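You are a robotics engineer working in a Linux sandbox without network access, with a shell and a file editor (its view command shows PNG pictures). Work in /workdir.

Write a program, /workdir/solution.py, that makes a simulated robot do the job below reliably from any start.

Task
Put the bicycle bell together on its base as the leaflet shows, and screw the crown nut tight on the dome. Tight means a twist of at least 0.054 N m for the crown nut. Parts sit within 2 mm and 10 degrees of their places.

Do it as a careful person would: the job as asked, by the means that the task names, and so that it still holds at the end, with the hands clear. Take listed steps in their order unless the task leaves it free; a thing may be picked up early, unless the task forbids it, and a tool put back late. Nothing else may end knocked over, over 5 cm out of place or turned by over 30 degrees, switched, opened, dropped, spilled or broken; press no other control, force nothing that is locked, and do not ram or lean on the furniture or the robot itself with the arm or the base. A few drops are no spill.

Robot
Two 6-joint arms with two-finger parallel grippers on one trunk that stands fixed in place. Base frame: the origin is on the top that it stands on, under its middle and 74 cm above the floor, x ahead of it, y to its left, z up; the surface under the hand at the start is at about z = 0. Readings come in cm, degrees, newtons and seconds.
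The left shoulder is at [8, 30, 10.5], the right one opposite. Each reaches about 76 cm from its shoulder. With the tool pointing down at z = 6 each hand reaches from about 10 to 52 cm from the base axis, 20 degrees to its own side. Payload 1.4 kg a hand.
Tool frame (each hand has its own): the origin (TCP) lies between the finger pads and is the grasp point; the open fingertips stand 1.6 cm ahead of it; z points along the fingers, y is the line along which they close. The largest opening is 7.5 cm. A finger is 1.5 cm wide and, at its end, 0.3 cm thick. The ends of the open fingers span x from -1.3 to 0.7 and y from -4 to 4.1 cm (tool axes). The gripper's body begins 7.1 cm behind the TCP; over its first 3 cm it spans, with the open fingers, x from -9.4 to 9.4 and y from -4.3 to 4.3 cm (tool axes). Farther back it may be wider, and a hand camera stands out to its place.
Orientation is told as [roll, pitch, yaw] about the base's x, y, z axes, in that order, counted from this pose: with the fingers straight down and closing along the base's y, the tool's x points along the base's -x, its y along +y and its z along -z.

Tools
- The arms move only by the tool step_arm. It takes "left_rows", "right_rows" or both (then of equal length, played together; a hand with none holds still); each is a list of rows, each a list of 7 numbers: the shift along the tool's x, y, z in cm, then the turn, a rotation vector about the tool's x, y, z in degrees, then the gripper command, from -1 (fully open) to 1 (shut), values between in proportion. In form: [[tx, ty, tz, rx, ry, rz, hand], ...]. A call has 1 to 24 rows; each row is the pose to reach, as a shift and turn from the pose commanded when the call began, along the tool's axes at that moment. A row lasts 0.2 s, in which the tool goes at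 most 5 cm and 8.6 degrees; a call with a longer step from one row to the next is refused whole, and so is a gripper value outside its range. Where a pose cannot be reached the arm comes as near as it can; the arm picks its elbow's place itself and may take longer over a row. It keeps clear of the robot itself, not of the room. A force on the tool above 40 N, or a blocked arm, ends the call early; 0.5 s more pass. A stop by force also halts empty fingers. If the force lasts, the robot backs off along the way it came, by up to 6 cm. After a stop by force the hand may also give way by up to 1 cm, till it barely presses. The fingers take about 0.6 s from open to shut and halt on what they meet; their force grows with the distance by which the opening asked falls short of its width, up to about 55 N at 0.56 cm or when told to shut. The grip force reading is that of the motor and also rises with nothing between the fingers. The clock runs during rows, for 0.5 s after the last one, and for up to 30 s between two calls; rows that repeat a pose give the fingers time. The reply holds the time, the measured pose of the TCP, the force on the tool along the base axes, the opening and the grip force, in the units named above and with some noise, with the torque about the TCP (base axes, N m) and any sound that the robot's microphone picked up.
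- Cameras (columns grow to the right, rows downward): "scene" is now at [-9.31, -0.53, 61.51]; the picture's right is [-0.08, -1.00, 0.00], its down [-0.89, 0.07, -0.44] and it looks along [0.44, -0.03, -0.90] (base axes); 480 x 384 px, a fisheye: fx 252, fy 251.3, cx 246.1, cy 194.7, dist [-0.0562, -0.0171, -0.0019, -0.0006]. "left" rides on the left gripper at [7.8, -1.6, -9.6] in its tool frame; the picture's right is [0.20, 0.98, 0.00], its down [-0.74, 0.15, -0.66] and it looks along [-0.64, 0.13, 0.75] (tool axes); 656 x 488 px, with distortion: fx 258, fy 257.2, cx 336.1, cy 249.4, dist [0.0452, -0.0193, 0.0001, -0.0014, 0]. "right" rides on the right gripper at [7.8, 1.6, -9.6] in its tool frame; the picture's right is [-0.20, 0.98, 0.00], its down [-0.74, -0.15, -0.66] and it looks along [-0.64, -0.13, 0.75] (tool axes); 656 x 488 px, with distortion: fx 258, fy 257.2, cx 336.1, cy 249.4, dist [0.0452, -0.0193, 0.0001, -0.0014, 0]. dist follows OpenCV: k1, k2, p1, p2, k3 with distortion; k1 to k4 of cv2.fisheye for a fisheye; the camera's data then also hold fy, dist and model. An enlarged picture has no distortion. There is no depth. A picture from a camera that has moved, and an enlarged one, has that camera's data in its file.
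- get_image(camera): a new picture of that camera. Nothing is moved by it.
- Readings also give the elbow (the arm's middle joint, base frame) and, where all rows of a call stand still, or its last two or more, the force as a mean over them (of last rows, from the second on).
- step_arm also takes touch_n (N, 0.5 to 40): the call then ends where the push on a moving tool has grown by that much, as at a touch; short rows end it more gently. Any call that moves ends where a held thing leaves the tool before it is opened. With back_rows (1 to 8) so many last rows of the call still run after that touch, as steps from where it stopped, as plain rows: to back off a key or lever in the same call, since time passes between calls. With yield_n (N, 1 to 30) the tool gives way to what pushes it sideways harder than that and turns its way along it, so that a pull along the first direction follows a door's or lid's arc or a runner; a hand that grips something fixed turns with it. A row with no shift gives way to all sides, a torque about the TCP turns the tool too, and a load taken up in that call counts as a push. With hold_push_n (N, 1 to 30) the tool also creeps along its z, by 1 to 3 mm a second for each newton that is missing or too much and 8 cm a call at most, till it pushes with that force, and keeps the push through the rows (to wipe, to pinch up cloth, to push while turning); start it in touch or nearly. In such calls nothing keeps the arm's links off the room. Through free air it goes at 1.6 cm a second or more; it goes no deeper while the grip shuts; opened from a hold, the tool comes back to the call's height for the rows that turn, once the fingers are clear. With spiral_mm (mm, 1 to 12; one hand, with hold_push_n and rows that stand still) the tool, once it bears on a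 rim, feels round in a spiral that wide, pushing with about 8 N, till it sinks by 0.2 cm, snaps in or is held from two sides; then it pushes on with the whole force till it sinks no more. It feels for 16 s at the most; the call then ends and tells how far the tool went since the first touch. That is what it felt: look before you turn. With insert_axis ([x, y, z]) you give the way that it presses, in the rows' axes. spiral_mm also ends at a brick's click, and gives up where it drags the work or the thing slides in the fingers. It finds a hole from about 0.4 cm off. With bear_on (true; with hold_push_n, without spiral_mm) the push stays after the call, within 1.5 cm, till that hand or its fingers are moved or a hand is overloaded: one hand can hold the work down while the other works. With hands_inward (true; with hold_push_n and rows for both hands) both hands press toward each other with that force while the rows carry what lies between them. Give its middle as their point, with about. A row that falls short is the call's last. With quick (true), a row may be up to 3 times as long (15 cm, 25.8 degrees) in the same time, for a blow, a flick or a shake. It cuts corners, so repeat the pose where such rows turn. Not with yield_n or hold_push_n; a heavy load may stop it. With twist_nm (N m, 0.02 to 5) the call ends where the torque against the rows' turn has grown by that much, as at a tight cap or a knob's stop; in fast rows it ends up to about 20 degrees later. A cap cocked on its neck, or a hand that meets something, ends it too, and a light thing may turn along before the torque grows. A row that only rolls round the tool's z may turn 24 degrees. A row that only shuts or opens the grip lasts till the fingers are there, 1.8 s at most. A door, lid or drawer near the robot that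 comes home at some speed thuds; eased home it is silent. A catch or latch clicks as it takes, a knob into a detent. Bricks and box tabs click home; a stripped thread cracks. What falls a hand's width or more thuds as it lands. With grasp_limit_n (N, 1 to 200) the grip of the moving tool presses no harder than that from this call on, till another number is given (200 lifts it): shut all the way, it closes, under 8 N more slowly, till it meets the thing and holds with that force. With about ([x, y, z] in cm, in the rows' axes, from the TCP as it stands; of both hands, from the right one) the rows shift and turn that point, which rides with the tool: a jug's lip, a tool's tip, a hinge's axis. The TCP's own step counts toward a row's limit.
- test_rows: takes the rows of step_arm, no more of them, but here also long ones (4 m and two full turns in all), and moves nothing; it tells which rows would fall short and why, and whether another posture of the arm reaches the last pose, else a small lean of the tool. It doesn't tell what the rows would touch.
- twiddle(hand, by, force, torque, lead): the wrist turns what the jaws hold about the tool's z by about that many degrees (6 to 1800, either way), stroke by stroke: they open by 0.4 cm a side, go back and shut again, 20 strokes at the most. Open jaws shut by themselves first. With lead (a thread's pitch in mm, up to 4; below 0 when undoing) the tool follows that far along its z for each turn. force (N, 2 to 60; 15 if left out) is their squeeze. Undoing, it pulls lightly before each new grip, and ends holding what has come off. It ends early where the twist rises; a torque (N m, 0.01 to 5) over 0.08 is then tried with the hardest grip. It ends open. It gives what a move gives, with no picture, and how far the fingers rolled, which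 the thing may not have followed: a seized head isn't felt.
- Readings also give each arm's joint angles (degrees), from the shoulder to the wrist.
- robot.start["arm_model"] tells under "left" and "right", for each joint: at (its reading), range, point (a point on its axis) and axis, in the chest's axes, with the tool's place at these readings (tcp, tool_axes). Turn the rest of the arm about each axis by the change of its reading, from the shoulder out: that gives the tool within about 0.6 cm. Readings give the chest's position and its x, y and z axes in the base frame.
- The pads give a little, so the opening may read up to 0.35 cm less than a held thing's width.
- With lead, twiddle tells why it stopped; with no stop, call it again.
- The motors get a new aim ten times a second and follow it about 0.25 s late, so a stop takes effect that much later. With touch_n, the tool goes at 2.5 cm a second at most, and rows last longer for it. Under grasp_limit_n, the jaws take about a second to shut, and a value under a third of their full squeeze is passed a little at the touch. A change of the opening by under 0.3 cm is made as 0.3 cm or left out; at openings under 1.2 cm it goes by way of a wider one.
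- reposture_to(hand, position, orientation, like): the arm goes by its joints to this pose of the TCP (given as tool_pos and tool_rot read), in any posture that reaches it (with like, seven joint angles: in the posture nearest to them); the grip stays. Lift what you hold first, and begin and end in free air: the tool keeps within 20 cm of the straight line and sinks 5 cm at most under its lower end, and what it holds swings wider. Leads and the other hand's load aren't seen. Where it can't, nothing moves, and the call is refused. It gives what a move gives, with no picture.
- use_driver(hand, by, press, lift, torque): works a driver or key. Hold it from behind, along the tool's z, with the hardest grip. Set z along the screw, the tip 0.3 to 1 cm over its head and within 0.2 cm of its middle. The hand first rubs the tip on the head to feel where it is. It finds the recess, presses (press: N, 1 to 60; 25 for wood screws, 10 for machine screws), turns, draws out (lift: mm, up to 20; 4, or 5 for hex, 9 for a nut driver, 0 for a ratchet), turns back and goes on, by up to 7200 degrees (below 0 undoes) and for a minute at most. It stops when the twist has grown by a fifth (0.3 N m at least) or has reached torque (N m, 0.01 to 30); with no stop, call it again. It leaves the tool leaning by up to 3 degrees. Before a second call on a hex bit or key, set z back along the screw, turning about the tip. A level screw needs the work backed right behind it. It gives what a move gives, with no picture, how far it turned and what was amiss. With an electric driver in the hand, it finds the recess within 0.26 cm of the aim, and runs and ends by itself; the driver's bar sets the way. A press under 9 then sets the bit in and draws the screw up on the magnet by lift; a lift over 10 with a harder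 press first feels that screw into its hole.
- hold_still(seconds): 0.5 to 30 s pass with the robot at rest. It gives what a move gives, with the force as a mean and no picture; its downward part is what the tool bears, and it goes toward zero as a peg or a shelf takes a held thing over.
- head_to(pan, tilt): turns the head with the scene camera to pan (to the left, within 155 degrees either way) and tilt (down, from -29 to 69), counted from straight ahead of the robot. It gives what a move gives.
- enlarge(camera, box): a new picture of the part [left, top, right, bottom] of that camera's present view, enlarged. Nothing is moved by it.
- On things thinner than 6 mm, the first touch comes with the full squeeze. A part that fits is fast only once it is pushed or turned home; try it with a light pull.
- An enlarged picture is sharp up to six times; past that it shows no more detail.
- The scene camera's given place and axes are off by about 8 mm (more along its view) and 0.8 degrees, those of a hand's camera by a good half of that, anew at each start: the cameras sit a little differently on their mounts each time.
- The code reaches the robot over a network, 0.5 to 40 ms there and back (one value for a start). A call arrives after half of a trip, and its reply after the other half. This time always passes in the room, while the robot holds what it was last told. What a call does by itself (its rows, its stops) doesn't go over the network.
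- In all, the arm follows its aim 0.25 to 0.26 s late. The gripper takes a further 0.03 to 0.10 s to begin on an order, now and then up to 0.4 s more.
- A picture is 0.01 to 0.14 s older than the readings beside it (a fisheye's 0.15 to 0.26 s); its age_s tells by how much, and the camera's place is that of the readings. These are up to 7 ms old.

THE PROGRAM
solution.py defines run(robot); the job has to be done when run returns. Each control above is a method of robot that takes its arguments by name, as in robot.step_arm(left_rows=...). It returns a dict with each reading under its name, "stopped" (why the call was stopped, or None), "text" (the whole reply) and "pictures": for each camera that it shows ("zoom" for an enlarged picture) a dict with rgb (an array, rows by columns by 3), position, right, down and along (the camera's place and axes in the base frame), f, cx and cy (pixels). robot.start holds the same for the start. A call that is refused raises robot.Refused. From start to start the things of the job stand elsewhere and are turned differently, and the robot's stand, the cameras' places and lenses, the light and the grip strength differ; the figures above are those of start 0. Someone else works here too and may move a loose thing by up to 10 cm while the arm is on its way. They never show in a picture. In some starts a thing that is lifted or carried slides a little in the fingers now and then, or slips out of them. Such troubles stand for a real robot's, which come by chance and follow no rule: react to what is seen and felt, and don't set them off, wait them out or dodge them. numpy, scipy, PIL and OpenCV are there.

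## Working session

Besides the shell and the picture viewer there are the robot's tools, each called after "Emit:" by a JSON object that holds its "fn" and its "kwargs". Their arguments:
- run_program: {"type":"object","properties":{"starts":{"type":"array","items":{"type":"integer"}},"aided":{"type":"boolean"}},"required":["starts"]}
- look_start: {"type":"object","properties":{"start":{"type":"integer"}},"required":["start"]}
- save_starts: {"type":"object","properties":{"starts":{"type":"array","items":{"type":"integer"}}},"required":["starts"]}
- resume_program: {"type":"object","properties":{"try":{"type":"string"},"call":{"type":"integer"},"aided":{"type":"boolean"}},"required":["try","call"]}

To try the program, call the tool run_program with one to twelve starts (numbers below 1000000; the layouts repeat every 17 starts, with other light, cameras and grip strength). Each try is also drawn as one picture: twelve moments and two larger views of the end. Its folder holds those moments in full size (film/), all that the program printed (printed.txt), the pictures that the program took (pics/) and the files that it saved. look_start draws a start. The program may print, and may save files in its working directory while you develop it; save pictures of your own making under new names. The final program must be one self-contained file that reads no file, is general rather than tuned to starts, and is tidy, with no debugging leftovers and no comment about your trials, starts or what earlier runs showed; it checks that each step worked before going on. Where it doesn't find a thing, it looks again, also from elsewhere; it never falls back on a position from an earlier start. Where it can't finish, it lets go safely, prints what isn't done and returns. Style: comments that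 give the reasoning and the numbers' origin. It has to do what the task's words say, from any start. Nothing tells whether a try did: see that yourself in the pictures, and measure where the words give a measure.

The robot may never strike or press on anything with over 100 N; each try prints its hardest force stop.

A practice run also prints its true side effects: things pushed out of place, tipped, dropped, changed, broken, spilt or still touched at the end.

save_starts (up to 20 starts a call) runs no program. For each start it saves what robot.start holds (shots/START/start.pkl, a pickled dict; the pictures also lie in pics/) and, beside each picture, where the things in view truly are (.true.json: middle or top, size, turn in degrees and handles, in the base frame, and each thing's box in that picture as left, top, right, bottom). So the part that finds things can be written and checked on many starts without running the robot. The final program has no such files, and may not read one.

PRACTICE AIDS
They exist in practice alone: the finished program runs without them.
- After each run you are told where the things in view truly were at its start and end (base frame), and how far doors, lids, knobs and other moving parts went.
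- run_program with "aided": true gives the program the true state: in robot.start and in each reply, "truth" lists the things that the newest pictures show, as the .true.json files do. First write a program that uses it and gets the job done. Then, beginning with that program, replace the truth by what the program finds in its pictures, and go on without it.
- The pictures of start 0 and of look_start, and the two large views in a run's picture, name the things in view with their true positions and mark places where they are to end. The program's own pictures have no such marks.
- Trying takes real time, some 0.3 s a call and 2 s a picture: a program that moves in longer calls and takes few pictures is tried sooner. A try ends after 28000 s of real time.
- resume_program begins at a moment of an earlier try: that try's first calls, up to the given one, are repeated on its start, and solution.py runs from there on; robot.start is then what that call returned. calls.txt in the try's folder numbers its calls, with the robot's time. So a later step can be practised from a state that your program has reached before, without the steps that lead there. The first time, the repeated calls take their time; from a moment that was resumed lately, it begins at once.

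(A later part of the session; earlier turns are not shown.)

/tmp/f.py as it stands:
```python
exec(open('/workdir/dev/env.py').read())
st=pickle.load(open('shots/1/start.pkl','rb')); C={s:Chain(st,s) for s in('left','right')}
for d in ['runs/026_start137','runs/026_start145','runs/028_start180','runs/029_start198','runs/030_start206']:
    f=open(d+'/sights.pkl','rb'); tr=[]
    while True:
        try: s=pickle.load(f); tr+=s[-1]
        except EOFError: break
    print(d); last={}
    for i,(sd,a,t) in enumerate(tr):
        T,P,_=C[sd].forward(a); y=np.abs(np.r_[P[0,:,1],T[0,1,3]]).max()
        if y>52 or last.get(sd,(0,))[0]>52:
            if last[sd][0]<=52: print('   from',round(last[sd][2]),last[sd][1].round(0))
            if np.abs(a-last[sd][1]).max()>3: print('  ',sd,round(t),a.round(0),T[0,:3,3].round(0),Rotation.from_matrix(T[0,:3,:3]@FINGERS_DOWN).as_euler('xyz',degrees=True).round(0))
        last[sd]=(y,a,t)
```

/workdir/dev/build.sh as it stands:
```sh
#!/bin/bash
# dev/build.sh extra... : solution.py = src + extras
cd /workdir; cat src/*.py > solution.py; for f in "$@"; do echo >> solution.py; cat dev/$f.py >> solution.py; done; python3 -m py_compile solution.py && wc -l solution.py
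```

```bash
sleep 20; cat /tmp/bash_jobs.1000/e80e5eb7b6db/stdout; cat /tmp/f13.txt; cd /workdir; tail -30 fk/4/log.txt | cut -c1-200; echo; tail -30 fk/13/log.txt | cut -c1-200
```

```text
SIM released lever spring from 0.5 tilt 0 -> 11
SIM slip keeper link [33.3  -0.8   7.72] 0.0
At the keeper link: the right hand stopped short (slipped).
At the keeper link: the fingers missed the keeper link.
SIM released lever spring from 6.5 tilt 0 -> 9
SIM released crown nut from 2.8 tilt 50 -> 91
SIM released crown nut from 2.7 tilt 15 -> 0
The crown nut is tight: the wrist felt 0.13 N m.
The bell is put together.
13 seated [0, 1, 2, 3, 4, 5, 6, 7, 8] calls 880 time 319 touch [(('left', 'floor', 15), -0.3), (('right', 'base', 41), -0.33), (('right', 'keeper link', 41), -0.16), (('right', 'base', 42), -0.33), (('right', 'keeper link', 42), -0.16), (('right', 'floor', 93), -0.38)]
SIM released lever spring from 0.5 tilt 0 -> 11
SIM slip keeper link [33.3  -0.8   7.72] 0.0
At the keeper link: the right hand stopped short (slipped).
At the keeper link: the fingers missed the keeper link.
SIM released lever spring from 6.5 tilt 0 -> 9
SIM released crown nut from 2.8 tilt 50 -> 91
SIM released crown nut from 2.7 tilt 15 -> 0
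The crown nut is tight: the wrist felt 0.13 N m.
The bell is put together.
13 seated [0, 1, 2, 3, 4, 5, 6, 7, 8] calls 880 time 319 touch [(('left', 'floor', 15), -0.3), (('right', 'base', 41), -0.33), (('right', 'keeper link', 41), -0.16), (('right', 'base', 42), -0.33), (('right', 'keeper link', 42), -0.16), (('right', 'floor', 93), -0.38)]
EARLIER keeper link [ 0.    0.    0.   -0.21  0.12 -0.02] 0.9519692820200041
#398 t0 c507 watch first striker ring sup 0.77 n 457 [ 0.   -0.   -0.   -0.03 -0.17 -0.  ]
EARLIER first striker ring [-0.   -0.   -0.    0.21 -0.01 -0.  ] 0.7738402293146585
#399 t0 c508 check base  sup 0.74 n 240 [-0.06 -0.01 -0.   -0.   -0.    0.07]
still second striker ring 1.62
still bell dome 0.94
still crown nut 1.46
#400 t0 c509 orient left sup 0.84 n 235 [-0.   -0.   -0.01 -0.06 -0.01  0.06]
stand by right 5.60830045358067 30.188204926070558
#401 t0 c509 base left sup 0.81 n 152 [-0.   -0.    0.    0.02 -0.01  0.02]
#402 t0 c509 base right sup 0.85 n 162 [ 0.    0.    0.01 -0.03 -0.04 -0.03]
#403 t0 c510 watch lever spring sup 0.31 n 321 [-0.01 -0.06 -0.06  3.41 -0.31  4.61]
#404 t0 c511 orient right sup 0.84 n 249 [-0.   -0.01 -0.   -0.01  0.02  0.02]
#405 t0 c523 inspect lever spring 0.03 t33 sup 0.90 n 15 [ -1.    -1.34  -0.56  37.84  -7.45 105.84]
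#406 t0 c527 orient left sup 1.00 n 161 [ 0.01 -0.   -0.   -0.   -0.   -0.03]
#407 t0 c531 inspect lever spring 1.12 t9 sup 0.86 n 374 [ 0.03  0.   -0.05  5.99  7.32 87.22]
PLAN lever spring right m1.40 sl0.0 pl1.40 as0.00 [16.04  0.06  0.02] t9 [ 3.  1. 87.] TURN [ 0.   -0.02  0.12]
#408 t0 c531 orient right sup 0.97 n 176 [-0.01  0.01  0.    0.03 -0.02  0.05]
#409 t0 c532 part lever spring sup 0.87 n 337 [-0.    0.02 -0.01  0.59 -0.72 -0.23]
   slide [ 0.  0. -0.]
#410 t0 c532 orient right sup 0.98 n 165 [ 0.    0.01 -0.01 -0.01 -0.02 -0.  ]
#411 t0 c532 part lever spring sup 0.91 n 333 [ 0.02 -0.   -0.02 -0.05 -0.09 -0.  ]
   slide [-0.   -0.02  0.03]
   miss [-0.06 -0.01 -1.06] False 0.15
#412 t0 c532 orient right sup 0.98 n 171 [-0.    0.01 -0.   -0.02 -0.02 -0.02]
#413 t0 c532 part lever spring sup 0.91 n 331 [-0.01  0.01  0.01 -0.01  0.04 -0.02]
   slide [ 0.  0. -0.]
   miss [-0.01  0.02  0.01] False 0.15
   touch [ 0.01 -0.   -0.41] [0.01 0.03 0.01] [0. 0. 0.]
grasped 0.49088748492806994 0.58 [ 0.03  0.06  0.41 -0.08 -0.03  0.05]

#433 t0 c310 orient left sup 0.87 n 234 [-0.02 -0.01 -0.03 -0.06 -0.02  0.08]
#434 t0 c310 base left sup 0.90 n 184 [-0.    0.    0.    0.01 -0.   -0.01]
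#435 t0 c310 watch crown nut sup 0.88 n 361 [0.01 0.   0.   0.13 0.03 0.  ]
   miss [-0.05  0.    0.01] False 0.0
#436 t0 c311 orient right sup 0.96 n 169 [ 0.   -0.    0.   -0.06  0.01 -0.02]
#437 t0 c311 base right sup 0.94 n 139 [ 0.   -0.   -0.   -0.04  0.04 -0.01]
#438 t0 c311 orient left sup 0.86 n 234 [-0.01 -0.01 -0.02 -0.05 -0.03  0.06]
#439 t0 c311 base left sup 0.90 n 184 [ 0.   -0.   -0.    0.   -0.   -0.02]
#440 t0 c312 watch crown nut sup 0.88 n 351 [-0.01  0.   -0.01 -0.13  0.03 -0.  ]
twiddled fingers rolled: 720 height -0.005843240105257053 -113.30225079546014 2.12
#441 t0 c312 orient right sup 0.96 n 170 [ 0.   -0.01  0.   -0.03 -0.03 -0.03]
#442 t0 c312 base right sup 0.95 n 141 [-0.   -0.   -0.   -0.01  0.    0.01]
#443 t0 c312 orient left sup 0.85 n 234 [-0.02 -0.02 -0.03 -0.05 -0.04  0.1 ]
#444 t0 c312 base left sup 0.89 n 184 [-0.   -0.   -0.    0.   -0.   -0.01]
#445 t0 c313 watch crown nut sup 0.87 n 337 [ 0.01  0.   -0.01  0.18  0.17  0.  ]
   miss [ 0.02 -0.   -0.03] False 0.0
twist 0.1 0.1299352134669166 0.019989857187542138 -103.88675265148198 1.30802356497673
#446 t0 c313 orient right sup 0.97 n 172 [-0.   -0.    0.    0.03 -0.02  0.02]
#447 t0 c313 base right sup 0.94 n 146 [0.   0.01 0.   0.   0.02 0.01]
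#448 t0 c313 orient left sup 0.86 n 234 [-0.02 -0.01 -0.03 -0.06 -0.02  0.08]
#449 t0 c313 base left sup 0.90 n 184 [ 0.   -0.   -0.    0.   -0.01 -0.02]
#450 t0 c314 watch crown nut sup 0.87 n 346 [ 0.01  0.   -0.01  0.18 -0.08 -0.  ]
   miss [-0.02  0.02 -0.02] False 0.0
twist 0.1 0.1299357462839911 0.019990009420594503 -99.90352134355983 1.3068857534267155
#451 t0 c314 orient right sup 0.95 n 162 [-0.   -0.    0.   -0.    0.03 -0.03]
#452 t0 c314 base right sup 0.94 n 135 [-0.    0.   -0.    0.01  0.01  0.  ]
#453 t0 c314 orient left sup 0.86 n 235 [-0.01 -0.01 -0.03 -0.06 -0.03  0.06]
#454 t0 c314 base left sup 0.90 n 185 [ 0.   -0.   -0.    0.   -0.01 -0.02]
#455 t0 c315 watch crown nut sup 0.85 n 454 [ 0.    0.    0.   -0.05  0.04  0.  ]
FINAL crown nut [ 0.    0.    0.   -0.05  0.04  0.  ] 0.851256570342037
```

```bash
cd /workdir; grep -n -E "SIM|TROUBLE|PLAN|FINAL|UNSEATED|lay down|DRAG" fk/4/log.txt | cut -c1-200; echo;  grep -n -E "SIM|TROUBLE|PLAN|FINAL|UNSEATED|lay down|DRAG" fk/13/log.txt | cut -c1-200
```

```text
38:PLAN thumb lever left m3.28 sl0.0 pl1.40 as0.00 [39.63  9.48  1.72] t0 [ 0. -5. -1.] [ 0. -5. -1.] [-2.61  0.    0.12]
75:SIM seated thumb lever [[-0.01, -0.01, -0.1]] call 92
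79:FINAL thumb lever [-0.   -0.    0.    0.01  0.07  0.05] 0.8019713085898919
91:PLAN lever spring left m2.52 sl0.0 pl1.40 as0.00 [41.87 14.99  0.03] t9 [-2. -0. 40.] [-11.   0.   8.] [ 0.   -0.02  0.18]
128:SIM seated lever spring [[0.03, -0.03, -0.06], [0.03, -0.02, -0.07]] call 140
132:FINAL lever spring [ 0.   -0.   -0.   -0.42  0.03  0.  ] 0.8597620385650533
145:PLAN double gear left m3.29 sl0.0 pl1.40 as0.00 [32.14  9.57  1.5 ] t0 [  0. -10. -98.] [  0. -10. -70.] [0.03 0.   0.25]
182:SIM seated double gear [[-0.01, 0.03, -0.23]] call 190
186:FINAL double gear [-0.   -0.    0.   -0.04  0.15 -0.  ] 0.7421829997166242
200:PLAN keeper link right m3.27 sl0.0 pl1.40 as0.00 [32.06  4.59  1.73] t0 [ 0. -5. 89.] [ 0. -5. 48.] [0.   0.01 0.04]
237:SIM seated keeper link [[0.01, -0.03, -0.12], [0.01, -0.03, -0.12]] call 243
241:FINAL keeper link [-0.    0.    0.    0.14  0.08  0.04] 0.9663727564188213
256:PLAN rotor arm right m3.15 sl0.0 pl1.40 as0.00 [17.53 -5.41  0.03] t0 [  0. -10.  65.] [ -0. -10.  -1.] [0.   0.05 0.85]
305:SIM seated rotor arm [[0.02, 0.01, -0.2]] call 305
309:FINAL rotor arm [ 0.   -0.    0.   -0.01  0.03  0.04] 0.8686291587676817
325:PLAN first striker ring right m3.51 sl0.0 pl1.05 as0.00 [ 26.63 -12.34   1.67] t0 [ -0.  -5. 104.] [ 0. -5. 89.] [ 0.02  0.   -0.04]
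338:SIM slip first striker ring [33.3  -0.8   7.72] 0.0
340:TROUBLE first striker ring the right hand stopped short (slipped)
351:PLAN first striker ring right m3.51 sl0.0 pl1.40 as0.00 [ 26.53 -17.34   1.73] t0 [ -0.  -5. -16.] [ 0. -5. 89.] [ 0.02  0.   -0.04]
384:SIM seated second striker ring [[0.01, 0.01, -0.15]] call 388
388:FINAL first striker ring [ 0.   -0.    0.    0.    0.03  0.  ] 0.7641924090184793
412:PLAN second striker ring right m2.20 sl0.04 pl0.16 as0.00 [32.97 -2.34  8.4 ] t0 [-0. -5. 80.] [ 0. -5. 89.] [ 0.02  0.   -0.04]
432:TROUBLE second striker ring the second striker ring isn't in the fingers as it was
433:lay down second striker ring [15.91  0.    1.79] 0.0
434:SIM released rotor arm from -1.1 tilt 0 -> 0
455:PLAN second striker ring right m0.11 sl0.25 pl0.43 as0.13 [33.27 -2.75  7.72] t0 [ -0.  -5. 101.] [ 0. -5. 89.] [0.01 0.14 0.06]
475:TROUBLE second striker ring the second striker ring isn't in the fingers as it was
476:lay down second striker ring [15.91  0.02  1.81] 8.537736462515939e-07
477:SIM released lever spring from -0.2 tilt 0 -> 9
501:PLAN second striker ring right m0.08 sl0.25 pl0.43 as0.13 [33.27 -2.75  7.71] t0 [ -0.  -5. 103.] [ 0. -5. 89.] [0.01 0.14 0.06]
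535:SIM released first striker ring from 7.6 tilt 0 -> 0
540:FINAL second striker ring [-0.27  0.07 -0.11 -5.77  0.1  -0.  ] 0.2161499765965027
541:TROUBLE second striker ring the second striker ring doesn't sit in its place
572:UNSEATED rotor arm
588:PLAN rotor arm left m2.87 sl0.0 pl1.40 as0.00 [14.4  -0.17  0.01] t0 [   0.  -15. -171.] [  0. -15. -91.] [0.08 0.   0.86]
637:SIM seated rotor arm [[0.01, 0.01, -0.2]] call 745
641:FINAL rotor arm [-0.   -0.    0.   -0.15  0.03  0.  ] 0.8275905513852478
645:UNSEATED lever spring
665:PLAN lever spring right m1.40 sl0.0 pl1.40 as0.00 [16.04  0.06  0.02] t9 [ 3.  1. 87.] TURN [ 0.   -0.02  0.12]

37:PLAN thumb lever left m3.26 sl0.0 pl1.40 as0.00 [39.59 12.15  1.72] t0 [  0. -10.  -0.] [  0. -10.  -0.] [-2.58  0.    0.13]
74:SIM seated thumb lever [[0.01, 0.02, -0.09]] call 95
78:FINAL thumb lever [ 0.   -0.    0.   -0.02  0.06 -0.08] 0.804758599341192
90:PLAN lever spring left m1.38 sl0.0 pl1.40 as0.00 [31.91 17.82  0.  ] t8 [-2.  0.  1.] TURN [0.   0.02 0.12]
104:lay down lever spring [16.05  5.89  1.83] 0.0
105:SIM released lever spring from 0.5 tilt 0 -> 11
117:PLAN lever spring left m2.22 sl0.0 pl1.40 as0.00 [15.81  6.4   0.04] t11 [   0.   -0. -180.] [-11.   0.   9.] [ 0.   -0.02  0.18]
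158:SIM seated lever spring [[-0.01, -0.0, -0.09], [-0.01, 0.01, -0.1]] call 190
162:FINAL lever spring [ 0.   -0.    0.   -0.27  0.02 -0.01] 0.8598771534602254
175:PLAN double gear left m3.27 sl0.0 pl1.40 as0.00 [32.1  12.16  1.51] t0 [  0. -10.  27.] [  0. -10. -69.] [0.03 0.   0.25]
212:SIM seated double gear [[-0.0, -0.03, -0.08]] call 242
216:FINAL double gear [-0.    0.    0.   -0.05  0.16 -0.  ] 0.7330980607269924
230:PLAN keeper link right m3.22 sl0.0 pl1.40 as0.00 [32.07  7.18  1.71] t0 [ 0. -5. 90.] [ 0. -5. 49.] [0.   0.01 0.04]
243:SIM slip keeper link [33.3  -0.8   7.72] 0.0
245:TROUBLE keeper link the right hand stopped short (slipped)
260:PLAN keeper link right m1.76 sl0.04 pl0.37 as-0.10 [33.34 -0.15  7.72] t0 [  0.  -5. 130.] [ 0. -5. 49.] [ 0.1  -0.21  0.04]
274:TROUBLE keeper link the fingers missed the keeper link
275:SIM released lever spring from 6.5 tilt 0 -> 9
287:PLAN keeper link right m0.78 sl0.04 pl0.37 as-0.10 [33.34 -0.15  7.72] t0 [  0.  -5. 130.] [ 0. -5. 49.] [ 0.1  -0.21  0.04]
325:SIM seated keeper link [[-0.03, 0.0, -0.12], [-0.03, -0.0, -0.12]] call 388
329:FINAL keeper link [-0.    0.    0.    0.18  0.09  0.04] 0.9644152926757018
333:UNSEATED lever spring
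351:PLAN lever spring left m2.13 sl0.0 pl1.40 as0.00 [24.35 -0.23  0.92] t9 [  -2.   -0. -171.] [-11.   0.   9.] [ 0.   -0.02  0.18]
388:SIM seated lever spring [[-0.01, -0.0, -0.07], [-0.01, -0.01, -0.07]] call 464
392:FINAL lever spring [ 0.   -0.   -0.   -0.5  -0.04  0.03] 0.8624116863012604
407:PLAN rotor arm right m3.09 sl0.0 pl1.40 as0.00 [20.24 -1.01  0.03] t0 [ -0. -10.   3.] [  0. -10.  90.] [0.03 0.   1.  ]
456:SIM seated rotor arm [[-0.0, -0.01, -0.19]] call 521
460:FINAL rotor arm [-0.   -0.    0.    0.03  0.05  0.12] 0.8051647850246031
477:PLAN first striker ring right m3.41 sl0.0 pl0.93 as0.00 [ 26.78 -14.79   1.66] t0 [ -0. -10. 101.] [  0. -10.  90.] [ 0.04  0.   -0.04]
510:SIM seated second striker ring [[-0.0, 0.01, -0.13]] call 566
514:FINAL first striker ring [ 0.   -0.    0.    0.1  -0.08 -0.  ] 0.7632275536969081
532:PLAN second striker ring right m3.60 sl0.0 pl1.40 as0.00 [26.79 -9.84  1.73] t0 [ -0.  -5. 105.] [ 0. -5. 90.] [ 0.02  0.   -0.04]
565:SIM seated first striker ring [[-0.01, -0.0, -0.15]] call 613
569:FINAL second striker ring [ 0.   -0.    0.   -0.25 -0.22 -0.  ] 0.778807354675238
587:PLAN bell dome right m3.63 sl0.0 pl1.17 as0.00 [ 32.88 -12.35   0.93] t0 [-0.  0. 11.] [  0.   0. 120.] [0.   0.   0.17]
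634:SIM seated bell dome [[-0.02, -0.0, -0.11]] call 675
640:FINAL bell dome [-0.    0.    0.   -0.13 -0.1   0.  ] 0.9343572256671117
645:PLAN crown nut left m-5.72 sl0.0 pl1.40 as0.00 [43.6   8.71  0.71] t91 [ -2. -14.   0.] TURN [0.37 0.   0.65]
658:lay down crown nut [ 35.03 -12.     5.05] 50.0675349773732
659:SIM released crown nut from 2.8 tilt 50 -> 91
665:PLAN crown nut right m-2.87 sl0.0 pl0.93 as0.00 [ 35.79 -11.85   1.62] t91 [13. 20.  6.] TURN [0.23 0.   0.46]
679:lay down crown nut [ 35.29 -12.     5.05] 15.272803693061004
680:SIM released crown nut from 2.7 tilt 15 -> 0
686:PLAN crown nut right m3.44 sl0.0 pl1.40 as0.00 [ 35.97 -12.01   0.93] t0 [ 0. -0. 56.] [  0.   0. 120.] [0.   0.   0.17]
776:FINAL crown nut [ 0.    0.    0.   -0.05  0.04  0.  ] 0.851256570342037
```

```bash
cd /workdir; pkill -f fake.py; dev/build.sh x3; rm -rf dev/src_033; cp -r src dev/src_033; free -m; ps aux --sort=-rss | head -5 | cut -c1-150
```

```text
2724 solution.py
               total        used        free      shared  buff/cache   available
Mem:            3984         403        3266          13         585        3580
Swap:              0           0           0
USER       PID %CPU %MEM    VSZ   RSS TTY      STAT START   TIME COMMAND
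root         1  0.4  0.3  69040 15924 ?        S<Ll 02:56   4:49 /process_api --firecracker-init --addr 0.0.0.0:2024 --max-ws-buffer-size 32768 --bloc
agent    16231  0.0  0.1   7112  4228 ?        R    19:52   0:00 ps aux --sort=-rss
agent      444  0.0  0.0   6312  3840 ?        Ss   02:56   0:01 bash /dev/fd/3
```

Emit:
{"fn": "run_program", "kwargs": {"starts": [239,240,241,242,243,244,247,248,249,251,253,254]}}

```text
start 239: the program ran to its end; ended at 1179 s after 1044 calls; force stops 0; side effects: none; picture: runs/033_start239/film.png
truly, at the start (base frame, cm): thumb lever middle [33.7, 6.5, 2.2], turned -90.0 degrees; lever spring middle [35.7, -12.1, 1.2], turned 63.0 degrees; rotor arm middle [14.1, -6.1, 1.0], turned 70.0 degrees; bell dome middle [33.1, -24.3, 1.8], turned -106.0 degrees; bell leaflet middle [54.3, -9.0, 13.3], turned -81.0 degrees; bell base middle [28.0, -7.0, 5.7], turned -90.0 degrees; bell board middle [28.0, -7.0, 1.0], turned -90.0 degrees; inner tube box middle [39.0, 70.0, -4.8], turned -97.0 degrees
truly, at the end (base frame, cm): thumb lever middle [25.9, -6.9, 7.6], turned -91.0 degrees; bell dome middle [28.0, -6.9, 8.6], turned 82.0 degrees; crown nut middle [28.0, -6.9, 10.2], turned 163.0 degrees; bell base middle [28.0, -6.9, 5.6], turned -91.0 degrees; bell board middle [28.0, -7.0, 1.0], turned -90.0 degrees; inner tube box middle [39.0, 70.0, -4.8], turned -97.0 degrees; bell leaflet middle [54.3, -9.0, 13.3], turned -81.0 degrees
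At the crown nut: the crown nut can't go in as it is held.
At the crown nut: the nut doesn't go further down.
The crown nut is tight: the wrist felt 0.11 N m.
The bell is put together.

start 240: the program ran to its end; ended at 1191 s after 1041 calls; force stops 0; side effects: none; picture: runs/033_start240/film.png
truly, at the start (base frame, cm): thumb lever middle [38.7, 6.5, 2.2], turned -90.0 degrees; lever spring middle [42.2, 14.9, 0.3], turned 38.0 degrees; rotor arm middle [20.5, -11.0, 1.0], turned -133.0 degrees; bell dome middle [36.4, -18.5, 2.0], turned -56.0 degrees; crown nut middle [32.1, -26.5, 0.5], turned -144.0 degrees; bell base middle [33.0, -7.0, 5.6], turned -90.0 degrees; bell board middle [33.0, -7.0, 1.0], turned -90.0 degrees; bell leaflet middle [56.7, -4.8, 13.3], turned -93.0 degrees; inner tube box middle [44.0, 70.0, -4.8], turned -97.0 degrees
truly, at the end (base frame, cm): thumb lever middle [30.9, -7.0, 7.6], turned -91.0 degrees; lever spring middle [33.1, -5.8, 7.7], turned 8.0 degrees; bell dome middle [33.0, -7.0, 8.6], turned 78.0 degrees; crown nut middle [33.0, -7.0, 10.2], turned 64.0 degrees; bell base middle [33.0, -7.0, 5.6], turned -91.0 degrees; bell board middle [33.0, -7.0, 1.0], turned -90.0 degrees; inner tube box middle [44.0, 70.0, -4.8], turned -97.0 degrees
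The crown nut is tight: the wrist felt 0.11 N m.
The bell is put together.

start 241: the program ran to its end; ended at 1286 s after 1129 calls; force stops 0; side effects: none; picture: runs/033_start241/film.png
truly, at the start (base frame, cm): thumb lever middle [33.7, 11.5, 2.2], turned -90.0 degrees; rotor arm middle [15.6, -2.8, 1.0], turned 74.0 degrees; bell dome middle [28.8, -22.9, 1.1], turned -7.0 degrees; crown nut middle [35.3, 19.1, 0.5], turned -52.0 degrees; bell leaflet middle [52.4, 10.3, 13.3], turned -93.0 degrees; bell base middle [28.0, -2.0, 5.7], turned -90.0 degrees; bell board middle [28.0, -2.0, 1.0], turned -90.0 degrees
truly, at the end (base frame, cm): thumb lever middle [26.0, -2.0, 7.6], turned -91.0 degrees; striker ring middle [25.9, -8.4, 1.1], turned -108.0 degrees; bell dome middle [28.1, -2.0, 8.6], turned 168.0 degrees; crown nut middle [28.1, -2.0, 10.2], turned 7.0 degrees; bell base middle [28.1, -2.0, 5.6], turned -91.0 degrees; bell board middle [28.0, -2.0, 1.0], turned -90.0 degrees; bell leaflet middle [52.4, 10.3, 13.3], turned -93.0 degrees; inner tube box middle [39.0, 75.0, -4.8], turned -97.0 degrees
At the rotor arm: the left hand stopped short (stopped in row 3 (left hand): the held thing left the tool; the commanded pose is now the measured one).
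At the rotor arm: the right hand stopped short (stopped in row 5 (right hand): the held thing left the tool; the commanded pose is now the measured one).
At the second striker ring: the right hand stopped short (stopped in row 6 (right hand): the held thing left the tool; the commanded pose is now the measured one).
The crown nut is tight: the wrist felt 0.13 N m.
The bell is put together.

start 242: the program ran to its end; ended at 72 s after 62 calls; force stops 0; side effects: none; picture: runs/033_start242/film.png
truly, at the start (base frame, cm): thumb lever middle [38.7, 11.5, 2.2], turned -90.0 degrees; lever spring middle [41.7, 17.0, 0.3], turned -139.0 degrees; rotor arm middle [17.6, -3.7, 1.0], turned 156.0 degrees; bell dome middle [41.3, -0.4, 2.0], turned 96.0 degrees; crown nut middle [40.9, -14.5, 1.4], turned 45.0 degrees; bell leaflet middle [59.0, -8.7, 13.3], turned -92.0 degrees; bell base middle [33.0, -2.0, 5.6], turned -90.0 degrees; bell board middle [33.0, -2.0, 1.0], turned -90.0 degrees
truly, at the end (base frame, cm): thumb lever middle [38.7, 11.5, 2.2], turned -90.0 degrees; lever spring middle [41.7, 17.0, 0.3], turned -139.0 degrees; double gear middle [32.0, 11.5, 1.8], turned -90.0 degrees; keeper link middle [32.0, 6.5, 1.9], turned 0.0 degrees; rotor arm middle [17.6, -3.7, 1.0], turned 156.0 degrees; striker ring middle [26.8, -10.5, 1.9], turned -90.0 degrees; striker ring middle [26.8, -15.5, 1.9], turned -90.0 degrees; bell dome middle [41.3, -0.4, 2.0], turned 96.0 degrees; crown nut middle [40.9, -14.5, 1.4], turned 45.0 degrees; bell base middle [33.0, -2.0, 5.6], turned -90.0 degrees; bell board middle [33.0, -2.0, 1.0], turned -90.0 degrees; inner tube box middle [44.0, 75.0, -4.8], turned -97.0 degrees
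Not done, as the right camera doesn't find the base. Not in place: thumb lever, lever spring, double gear, keeper link, rotor arm, first striker ring, second striker ring, bell dome, crown nut.

start 243: the program ran to its end; ended at 1124 s after 1035 calls; force stops 0; side effects: none; picture: runs/033_start243/film.png
truly, at the start (base frame, cm): rotor arm middle [22.0, -7.1, 1.0], turned -135.0 degrees; bell dome middle [31.0, -31.9, 1.1], turned 55.0 degrees; crown nut middle [36.1, 8.6, 0.5], turned -165.0 degrees; bell base middle [33.0, -12.0, 5.7], turned -90.0 degrees; bell board middle [33.0, -12.0, 1.0], turned -90.0 degrees; bell leaflet middle [58.8, -5.1, 13.3], turned -95.0 degrees; inner tube box middle [44.0, 65.0, -4.8], turned -97.0 degrees
truly, at the end (base frame, cm): thumb lever middle [30.8, -11.9, 7.6], turned -90.0 degrees; bell dome middle [32.9, -11.9, 8.6], turned -146.0 degrees; crown nut middle [32.9, -11.9, 10.2], turned -78.0 degrees; bell base middle [32.9, -11.9, 5.6], turned -91.0 degrees; bell board middle [32.9, -11.9, 1.0], turned -90.0 degrees; inner tube box middle [44.0, 65.0, -4.8], turned -97.0 degrees; inner tube box middle [44.0, 74.5, -4.8], turned -90.0 degrees
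The crown nut is tight: the wrist felt 0.12 N m.
The bell is put together.

start 244: the program ran to its end; ended at 1034 s after 927 calls; force stops 0; side effects: none; picture: runs/033_start244/film.png
truly, at the start (base frame, cm): lever spring middle [40.6, -11.7, 1.2], turned -45.0 degrees; rotor arm middle [23.4, -1.7, 1.9], turned 142.0 degrees; bell dome middle [41.6, -35.0, 1.1], turned -8.0 degrees; crown nut middle [31.3, -34.3, 0.5], turned 170.0 degrees; bell base middle [33.0, -12.0, 5.7], turned -90.0 degrees; bell board middle [33.0, -12.0, 1.0], turned -90.0 degrees; bell leaflet middle [57.9, -6.8, 13.3], turned -85.0 degrees; inner tube box middle [44.0, 65.0, -4.8], turned -97.0 degrees
truly, at the end (base frame, cm): thumb lever middle [30.9, -12.1, 7.6], turned -90.0 degrees; bell dome middle [33.0, -12.1, 8.6], turned 64.0 degrees; crown nut middle [33.0, -12.1, 10.2], turned 15.0 degrees; bell base middle [33.0, -12.1, 5.6], turned -91.0 degrees; bell board middle [33.0, -12.0, 1.0], turned -90.0 degrees; inner tube box middle [44.0, 65.0, -4.8], turned -97.0 degrees; inner tube box middle [44.0, 74.5, -4.8], turned -90.0 degrees
At the lever spring: the lever spring isn't where it was seen.
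The crown nut is tight: the wrist felt 0.13 N m.
The bell is put together.

start 247: the program ran to its end; ended at 1091 s after 894 calls; force stops 0; side effects: none; picture: runs/033_start247/film.png
truly, at the start (base frame, cm): thumb lever middle [33.7, 6.5, 2.2], turned -90.0 degrees; lever spring middle [38.8, 7.7, 0.3], turned 74.0 degrees; rotor arm middle [20.7, -10.2, 1.9], turned -64.0 degrees; bell dome middle [29.2, -17.8, 2.0], turned 12.0 degrees; crown nut middle [36.3, -29.8, 0.5], turned -20.0 degrees; bell leaflet middle [52.8, -11.4, 13.3], turned -87.0 degrees; bell base middle [28.0, -7.0, 5.7], turned -90.0 degrees; bell board middle [28.0, -7.0, 1.0], turned -90.0 degrees; inner tube box middle [39.0, 70.0, -4.8], turned -97.0 degrees
truly, at the end (base frame, cm): thumb lever middle [25.8, -7.0, 7.6], turned -90.0 degrees; lever spring middle [28.0, -5.8, 7.7], turned 8.0 degrees; bell dome middle [27.9, -7.0, 8.6], turned 153.0 degrees; crown nut middle [27.9, -7.0, 10.2], turned 145.0 degrees; bell base middle [27.9, -7.0, 5.6], turned -91.0 degrees; bell board middle [28.0, -7.0, 1.0], turned -90.0 degrees; inner tube box middle [39.0, 70.0, -4.8], turned -97.0 degrees; bell leaflet middle [52.8, -11.4, 13.3], turned -87.0 degrees
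The crown nut is tight: the wrist felt 0.17 N m.
The bell is put together.

start 248: the program ran to its end; ended at 1322 s after 1204 calls; force stops 0; side effects: none; picture: runs/033_start248/film.png
truly, at the start (base frame, cm): thumb lever middle [33.7, 6.5, 2.2], turned -90.0 degrees; lever spring middle [38.8, -17.6, 0.9], turned 148.0 degrees; rotor arm middle [14.6, 4.5, 1.0], turned 157.0 degrees; bell dome middle [31.8, -29.8, 1.1], turned -12.0 degrees; bell leaflet middle [51.8, -12.6, 13.3], turned -93.0 degrees; bell base middle [28.0, -7.0, 5.7], turned -90.0 degrees; bell board middle [28.0, -7.0, 1.0], turned -90.0 degrees; inner tube box middle [39.0, 70.0, -4.8], turned -97.0 degrees
truly, at the end (base frame, cm): thumb lever middle [25.9, -6.9, 7.6], turned -90.0 degrees; bell dome middle [28.0, -6.8, 8.6], turned -7.0 degrees; crown nut middle [28.0, -6.8, 10.2], turned 102.0 degrees; bell base middle [28.0, -6.8, 5.6], turned -91.0 degrees; bell board middle [28.0, -6.9, 1.0], turned -90.0 degrees; bell leaflet middle [51.8, -12.6, 13.3], turned -93.0 degrees; inner tube box middle [39.0, 70.0, -4.8], turned -97.0 degrees
The crown nut is tight: the wrist felt 0.15 N m.
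The bell is put together.

start 249: the program ran to its end; ended at 1353 s after 1018 calls; force stops 0; side effects: none; picture: runs/033_start249/film.png
truly, at the start (base frame, cm): thumb lever middle [38.7, 16.5, 2.2], turned -90.0 degrees; lever spring middle [36.8, -14.9, 0.8], turned 104.0 degrees; double gear middle [32.0, 16.5, 1.8], turned -90.0 degrees; rotor arm middle [19.2, 5.6, 1.0], turned -121.0 degrees; bell dome middle [38.5, -8.5, 2.0], turned -90.0 degrees; crown nut middle [32.2, 24.9, 0.5], turned 154.0 degrees; bell base middle [33.0, 3.0, 5.7], turned -90.0 degrees; bell board middle [33.0, 3.0, 1.0], turned -90.0 degrees; bell leaflet middle [58.4, -0.1, 13.3], turned -79.0 degrees
truly, at the end (base frame, cm): thumb lever middle [30.9, 3.1, 7.6], turned -91.0 degrees; double gear middle [33.3, 1.7, 7.4], turned 164.0 degrees; bell dome middle [33.1, 3.1, 8.6], turned -92.0 degrees; crown nut middle [33.1, 3.1, 10.2], turned 142.0 degrees; bell base middle [33.1, 3.1, 5.6], turned -91.0 degrees; bell board middle [33.0, 3.1, 1.0], turned -90.0 degrees
The crown nut is tight: the wrist felt 0.11 N m.
The bell is put together.

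start 251: the program ran to its end; ended at 1526 s after 1396 calls; force stops 0; side effects: none; picture: runs/033_start251/film.png
truly, at the start (base frame, cm): thumb lever middle [38.7, 11.5, 2.2], turned -90.0 degrees; lever spring middle [31.8, 17.2, 0.3], turned 1.0 degrees; rotor arm middle [20.2, -1.7, 1.0], turned 3.0 degrees; bell dome middle [32.9, -13.0, 2.0], turned 65.0 degrees; crown nut middle [44.0, 8.2, 0.7], turned 91.0 degrees; bell leaflet middle [58.1, -8.0, 13.3], turned -88.0 degrees; bell base middle [33.0, -2.0, 5.7], turned -90.0 degrees; bell board middle [33.0, -2.0, 1.0], turned -90.0 degrees
truly, at the end (base frame, cm): thumb lever middle [30.7, -1.8, 7.6], turned -93.0 degrees; lever spring middle [32.9, -0.6, 7.7], turned 10.0 degrees; bell dome middle [32.8, -1.8, 8.6], turned -153.0 degrees; crown nut middle [32.8, -1.8, 10.2], turned -19.0 degrees; bell base middle [32.8, -1.8, 5.6], turned -91.0 degrees; bell board middle [32.9, -1.9, 1.0], turned -90.0 degrees; inner tube box middle [44.0, 75.0, -4.8], turned -97.0 degrees
At the crown nut: the crown nut isn't where it was seen.
The crown nut is tight: the wrist felt 0.11 N m.
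The bell is put together.

start 253: the program ran to its end; ended at 1283 s after 1153 calls; force stops 0; side effects: none; picture: runs/033_start253/film.png
truly, at the start (base frame, cm): thumb lever middle [38.7, 21.5, 2.2], turned -90.0 degrees; lever spring middle [38.1, 29.7, 0.3], turned 142.0 degrees; double gear middle [32.0, 21.5, 1.8], turned -90.0 degrees; keeper link middle [32.0, 16.5, 1.9], turned 0.0 degrees; rotor arm middle [19.6, 19.8, 1.0], turned 62.0 degrees; bell dome middle [38.1, -13.5, 1.1], turned 87.0 degrees; bell base middle [33.0, 8.0, 5.7], turned -90.0 degrees; bell board middle [33.0, 8.0, 1.0], turned -90.0 degrees; bell leaflet middle [57.8, 0.9, 13.3], turned -90.0 degrees
truly, at the end (base frame, cm): thumb lever middle [31.0, 8.1, 7.6], turned -91.0 degrees; lever spring middle [33.1, 9.3, 7.7], turned -173.0 degrees; double gear middle [33.4, 6.7, 7.4], turned -166.0 degrees; keeper link middle [32.6, 7.4, 7.9], turned 139.0 degrees; bell dome middle [33.1, 8.0, 8.6], turned -153.0 degrees; crown nut middle [33.1, 8.0, 10.2], turned -175.0 degrees; bell base middle [33.1, 8.0, 5.6], turned -91.0 degrees; bell board middle [33.0, 8.0, 1.0], turned -90.0 degrees
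The crown nut is tight: the wrist felt 0.13 N m.
The bell is put together.

start 254: the program ran to its end; ended at 1144 s after 719 calls; force stops 0; side effects: none; picture: runs/033_start254/film.png
truly, at the start (base frame, cm): thumb lever middle [28.7, 16.5, 2.2], turned -90.0 degrees; rotor arm middle [6.8, -4.6, 1.0], turned -90.0 degrees; bell dome middle [28.0, -20.0, 1.1], turned -133.0 degrees; crown nut middle [32.0, -8.6, 1.4], turned -66.0 degrees; bell leaflet middle [45.0, -3.0, 13.3], turned -91.0 degrees; bell base middle [23.0, 3.0, 5.7], turned -90.0 degrees; bell board middle [23.0, 3.0, 1.0], turned -90.0 degrees
truly, at the end (base frame, cm): thumb lever middle [20.9, 3.0, 7.6], turned -91.0 degrees; rotor arm middle [6.8, -4.6, 1.0], turned -90.0 degrees; bell dome middle [28.0, -20.0, 1.1], turned -133.0 degrees; crown nut middle [32.0, -8.6, 1.4], turned -66.0 degrees; bell base middle [23.0, 3.0, 5.7], turned -90.0 degrees; bell board middle [23.0, 3.0, 1.0], turned -90.0 degrees; bell leaflet middle [45.0, -3.0, 13.3], turned -91.0 degrees
At the rotor arm: the rotor arm isn't to be found.
At the rotor arm: the rotor arm isn't to be found.
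Not done, as the rotor arm can't be put in. Not in place: rotor arm, first striker ring, second striker ring, bell dome, crown nut.
```

```bash
cd /workdir; cat runs/033_start242/log.txt | cut -c1-260; ls runs/033_start242
```

```text
#1 t0 c2 find base  sup 0.75 n 262 [ 2.12  1.15 -0.04 -0.12 -0.58  0.  ]
#2 t0 c2 board 0.7762882693320984 sup 0.76 n 996 [ 0.    0.   -0.02 -0.22  0.22 -0.16]
origin 0.952784154381911 [ 0.49 -0.46  0.36]
#3 t0 c3 leaflet  sup 0.98 n 319 [-0.11  4.26  0.43  0.19  0.33 27.92]
#4 t8 c3 check base  sup 0.73 n 261 [-0.01  0.02  0.    0.   -0.   -0.02]
#5 t8 c5 scan thumb lever 1.18 sup 0.76 n 245 [ 6.49 13.6  -5.35 -0.5  -0.99 -0.37]
#6 t8 c7 scan double gear 1.44 sup 0.71 n 173 [-1.03 13.66 -5.54  4.79 -2.62  7.97]
#7 t8 c8 scan keeper link 1.29 sup 0.90 n 102 [  -1.05    8.57   -5.36    1.25    3.64 -179.75]
#8 t8 c15 scan rotor arm 1.23 sup 0.82 n 169 [-15.42  -1.61  -7.06  -1.92  -5.47 155.74]
#9 t8 c17 scan first striker ring 1.68 sup 0.82 n 110 [ -6.23 -13.52  -5.42  -0.2   -2.08  -8.8 ]
#10 t8 c19 scan second striker ring 1.67 sup 0.80 n 127 [-6.26 -8.51 -5.37  0.06 -0.92 16.9 ]
#11 t8 c19 scan bell dome 0.83 sup 0.75 n 130 [ 8.26  1.66 -6.14  0.26 -0.83  5.15]
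#12 t8 c20 scan crown nut 1.72 sup 0.89 n 77 [  7.81 -12.45  -6.15  -0.58   1.67 -13.71]
#13 t8 c25 scan lever spring 1.17 sup 0.86 n 108 [ 8.68 19.15 -7.07  1.77  0.66 40.62]
#14 t32 c25 fingers left sup 0.89 n 294 [-0.35 -0.17  0.27  0.07 -0.    0.27]
#15 t36 c25 base left sup 0.80 n 338 [-0.7  -1.48  1.11 -2.76 -2.04 -3.09]
#16 t38 c25 base left sup 0.80 n 363 [-0.18 -0.08  0.16 -0.22  0.8   0.03]
#17 t42 c26 base left sup 0.84 n 376 [-0.07  0.08  0.01  0.16 -0.03  0.06]
#18 t45 c26 base left sup 0.80 n 363 [-0.1   0.01 -0.1  -0.27 -0.03  0.  ]
#19 t51 c26 fingers right sup 0.85 n 258 [ 0.9   0.1  -0.76 -0.55 -0.3  -0.17]
#20 t54 c26 base right sup 0.47 n 271 [ 1.65  2.93  1.77  3.41 -4.4  -5.33]
#21 t57 c26 base right sup 0.32 n 303 [ 0.89  2.67  0.92  0.03 -0.48 -7.22]
#22 t61 c27 base right sup 0.42 n 401 [ 0.71  2.16  1.63 -0.65 -3.31 -4.96]
#23 t64 c27 base right sup 0.43 n 291 [ 0.15  2.36  1.25  2.09 -1.4  -5.84]
#24 t66 c27 base right sup 0.27 n 313 [ 1.56  3.77  1.36 -1.55 -2.02 -4.8 ]
#25 t69 c27 base right sup 0.35 n 391 [ 1.3   2.21  1.52  2.74 -2.63  1.25]
calls.txt
film
film.png
log.txt
n001.pkl
n001_0.jpg
n002.pkl
n002_0.jpg
n003.pkl
n003_0.jpg
n005.pkl
n005_0.jpg
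n006.pkl
n006_0.jpg
n007.pkl
n007_0.jpg
n008.pkl
n008_0.jpg
n009.pkl
n009_0.jpg
n010.pkl
n010_0.jpg
n011.pkl
n011_0.jpg
n012.pkl
n012_0.jpg
n013.pkl
n013_0.jpg
n014.pkl
n014_0.jpg
n019.pkl
n019_0.jpg
n020.pkl
n020_0.jpg
n021.pkl
n021_0.jpg
n022.pkl
n022_0.jpg
n023.pkl
n023_0.jpg
n024.pkl
n024_0.jpg
n025.pkl
n025_0.jpg
pics
printed.txt
sights.pkl
solution.py
```

```bash
cd /workdir; cat dev/ls.sh; W=200 dev/ls.sh 033_start241; echo; W=200 dev/ls.sh 033_start254 | head -70
```

```text
#!/bin/bash
# summary of a run: dev/ls.sh 030_start205
grep "^PLAN\|^TROUBLE\|^DROP\|^DRAG\|^RESULT\|^STOP\|^ABORT\|^FINAL\|^UNSEATED\|^lay down\| inspect \|^OVER\|^twist\|^twiddled\|^stopped\|^grasped" /workdir/runs/$1/log.txt | sed 's/ sup .*//; s/^grasped \([^ ]*\) \([^ ]*\).*/grasped \1 \2/; s/  */ /g; s/^stopped.*stopped in/stopped in/' | cut -c1-${W:-130}
#27 t77 c36 inspect thumb lever 1.08 t0
PLAN thumb lever left m3.52 sl0.0 pl1.40 as0.00 [34.42 11.87 1.72] t0 [-0. -0. 1.] [0. 0. 1.] [-2.65 0. 0.12]
grasped 1.32 1.4
FINAL thumb lever [-0.01 0. -0. 0.08 0.09 0.03] 0.7952519004317903
#62 t141 c48 inspect lever spring 0.96 t0
PLAN lever spring left m2.55 sl0.0 pl1.40 as0.00 [36.74 2.06 0.94] t0 [ 0. 0. -68.] [ 0. 0. 10.] [0.9 0. 0.18]
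grasped 0.51 0.58
FINAL lever spring [-0.03 -0.04 0.02 -0.26 -0.14 -0.1 ] 0.7767558926586667
#95 t202 c59 inspect double gear 2.71 t0
PLAN double gear left m3.50 sl0.0 pl1.40 as0.00 [26.92 11.77 1.51] t0 [-0. -5. 21.] [ -0. -5. -69.] [0.02 0. 0.25]
grasped 1.69 1.8
FINAL double gear [ 0.02 -0.01 0.01 0.04 -0.06 -0. ] 0.7642465500325555
#132 t279 c74 inspect keeper link 2.13 t0
PLAN keeper link right m3.31 sl0.0 pl1.40 as0.00 [26.97 6.79 1.72] t0 [-0. -0. 91.] [ 0. 0. 50.] [0. 0. 0.04]
grasped 2.77 2.88
FINAL keeper link [-0.01 -0.03 0.01 -0.23 -0.04 -0.09] 0.9274386120762961
UNSEATED thumb lever
PLAN thumb lever right m3.61 sl0.0 pl1.40 as0.00 [26.74 -1.67 7.1 ] t0 [-0. 0. 86.] [ 0. 0. 91.] [-2.65 0. 0.32]
grasped 0.79 0.91
FINAL thumb lever [ 0.02 -0.02 -0.01 -0.09 0.12 -0.17] 0.8273076850427892
#202 t424 c106 inspect rotor arm 1.80 t0
PLAN rotor arm left m3.38 sl0.0 pl1.40 as0.00 [15.6 -2.66 0.04] t0 [ -0. -10. -106.] [ 0. -10. -89.] [0.05 0. 0.85]
grasped 1.03 1.11
stopped in row 3 (left hand): the held thing left the tool; the commanded pose is now the measured one']
TROUBLE rotor arm the left hand stopped short (stopped in row 3 (left hand): the held thing left the tool; the commanded pose is now the measured one)
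#213 t492 c123 inspect rotor arm 1.81 t0
PLAN rotor arm right m3.38 sl0.0 pl1.40 as0.00 [15.67 -2.82 0.01] t0 [-0. 0. 75.] [ 0. 0. 91.] [0. 0. 0.85]
grasped 1.06 1.11
stopped in row 5 (right hand): the held thing left the tool; the commanded pose is now the measured one']
TROUBLE rotor arm the right hand stopped short (stopped in row 5 (right hand): the held thing left the tool; the commanded pose is now the measured one)
#226 t558 c142 inspect rotor arm 1.90 t0
PLAN rotor arm right m3.03 sl0.0 pl1.40 as0.00 [15.88 -2.3 0.02] t0 [ 0. 0. 164.] [0. 0. 1.] [0. 0. 0.85]
grasped 4.2 4.31
FINAL rotor arm [ 0.01 0.01 0.05 0.21 0.02 -0.15] 0.8541516037681771
#280 t652 c156 inspect first striker ring 1.48 t0
PLAN first striker ring left m3.60 sl0.0 pl1.40 as0.00 [ 21.89 -10.3 1.73] t0 [ -0. -5. -90.] [ -0. -5. -89.] [ 0.02 0. -0.04]
grasped 1.21 1.3
FINAL first striker ring [-0.1 -0.01 -0.02 -0.06 -2.54 -0. ] 0.8158947974223351
#321 t744 c180 inspect second striker ring 1.48 t0
PLAN second striker ring right m3.63 sl0.0 pl1.17 as0.00 [ 21.95 -15.27 1.72] t0 [ 0. -0. 117.] [ 0. 0. 91.] [ 0. 0. -0.04]
grasped 1.19 1.3
stopped in row 6 (right hand): the held thing left the tool; the commanded pose is now the measured one']
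TROUBLE second striker ring the right hand stopped short (stopped in row 6 (right hand): the held thing left the tool; the commanded pose is now the measured one)
#335 t799 c203 inspect second striker ring 0.92 t5
PLAN second striker ring right m2.04 sl0.04 pl0.16 as0.00 [28.02 0.02 8.38] t3 [ 0. -7. 83.] [ -0. -10. 91.] [0.02 0. 0.06]
grasped 1.21 1.3
FINAL second striker ring [-0.07 0.03 -0.02 0.04 -2.78 0. ] 0.8145543836117716
#374 t891 c238 inspect bell dome 1.19 t0
PLAN bell dome right m3.76 sl0.0 pl1.40 as0.00 [ 29.01 -22.56 0.02] t0 [ 0. 0. -54.] [ 0. 0. 121.] [0. 0. 0.17]
grasped 5.7 5.8
FINAL bell dome [ 0. -0.01 -0.01 -0.16 0.06 -0. ] 0.8210026841507172
#419 t952 c248 inspect crown nut 1.26 t0
PLAN crown nut left m3.44 sl0.0 pl1.40 as0.00 [35.16 19.49 0.02] t0 [ 0. -0. -61.] [ 0. 0. -119.] [0. 0. 0.17]
grasped 1.32 1.42
twiddled fingers rolled: 720.0; strokes: 5 height 0.32136521722045863 -57.55877381059043 2.2
twiddled fingers rolled: 720.0; strokes: 5 height 0.1893528424164579 -57.40724423552164 2.2
twiddled fingers rolled: 720.0; strokes: 5 height 0.04812999360484582 -56.437190367761566 2.2
twiddled fingers rolled: 280.0; strokes: 4; stopped: the twist at the wrist rose to the torque asked for height 0.005271200590440728 72.57022993256012 2.2
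twist 0.1 0.07864170379702227 0.023470848099091373 89.03182031236483 1.28
twist 0.1 0.1001041817598438 0.023470848099091373 86.34159642014859 1.28
twist 0.1 0.09995451822530281 0.007693214698716237 87.9641955107401 1.28
twist 0.1 0.13498052027986088 0.007693214698716237 84.89837016382617 1.28
FINAL crown nut [-0. -0. 0.01 -0.08 -0.71 -0. ] 0.8003692656971454

#28 t81 c41 inspect thumb lever 1.12 t0
PLAN thumb lever left m3.56 sl0.0 pl1.40 as0.00 [29.7 16.64 1.71] t0 [-0. -0. -0.] [ 0. 0. -0.] [-2.65 0. 0.12]
grasped 1.33 1.4
FINAL thumb lever [-0.01 0.02 -0. 0.01 0.13 -0.47] 0.7671333600291079
#61 t155 c59 inspect lever spring 0.93 t0
PLAN lever spring left m2.66 sl0.0 pl1.40 as0.00 [21.15 -6.69 0.92] t0 [ -0. -0. -82.] [0. 0. 8.] [0.9 0. 0.18]
grasped 0.53 0.58
FINAL lever spring [ 0.03 -0.05 0.01 -1.01 0.13 -0.04] 0.7628873913769493
#92 t227 c78 inspect double gear 2.80 t0
PLAN double gear left m3.69 sl0.0 pl1.40 as0.00 [22.19 16.39 1.53] t0 [0. 0. 7.] [ 0. 0. -69.] [0. 0. 0.25]
grasped 1.71 1.8
FINAL double gear [0.01 0. 0.01 0.1 0.24 0. ] 0.7400346143949783
#133 t314 c101 inspect keeper link 2.13 t0
PLAN keeper link right m3.18 sl0.0 pl1.40 as0.00 [22.17 11.43 1.74] t0 [-0. -5. 90.] [-0. -5. 49.] [0. 0.01 0.04]
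grasped 2.76 2.88
FINAL keeper link [-0.01 -0.01 0.01 -0.31 0.04 -0.35] 0.9076638721255587
#168 t411 c148 inspect rotor arm -0.03 t180
#170 t432 c163 inspect rotor arm 0.13 t36
#172 t456 c178 inspect rotor arm 0.22 t126
#174 t474 c195 inspect rotor arm 0.16 t27
#176 t502 c208 inspect rotor arm 0.43 t15
#178 t518 c228 inspect rotor arm 0.23 t169
#180 t547 c239 inspect rotor arm 0.40 t21
#182 t562 c254 inspect rotor arm 0.00 t2
#184 t586 c264 inspect rotor arm -0.02 t155
#186 t609 c279 inspect rotor arm 0.13 t8
#188 t630 c294 inspect rotor arm 0.12 t90
TROUBLE rotor arm the rotor arm isn't to be found
#204 t815 c395 inspect rotor arm 0.04 t0
#206 t837 c413 inspect rotor arm 0.11 t155
#208 t864 c430 inspect rotor arm 0.07 t90
#210 t885 c444 inspect rotor arm 0.07 t150
#212 t902 c455 inspect rotor arm 0.12 t154
#214 t922 c470 inspect rotor arm 0.34 t40
#216 t945 c482 inspect rotor arm 0.09 t125
#218 t966 c492 inspect rotor arm 0.07 t93
TROUBLE rotor arm the rotor arm isn't to be found
```

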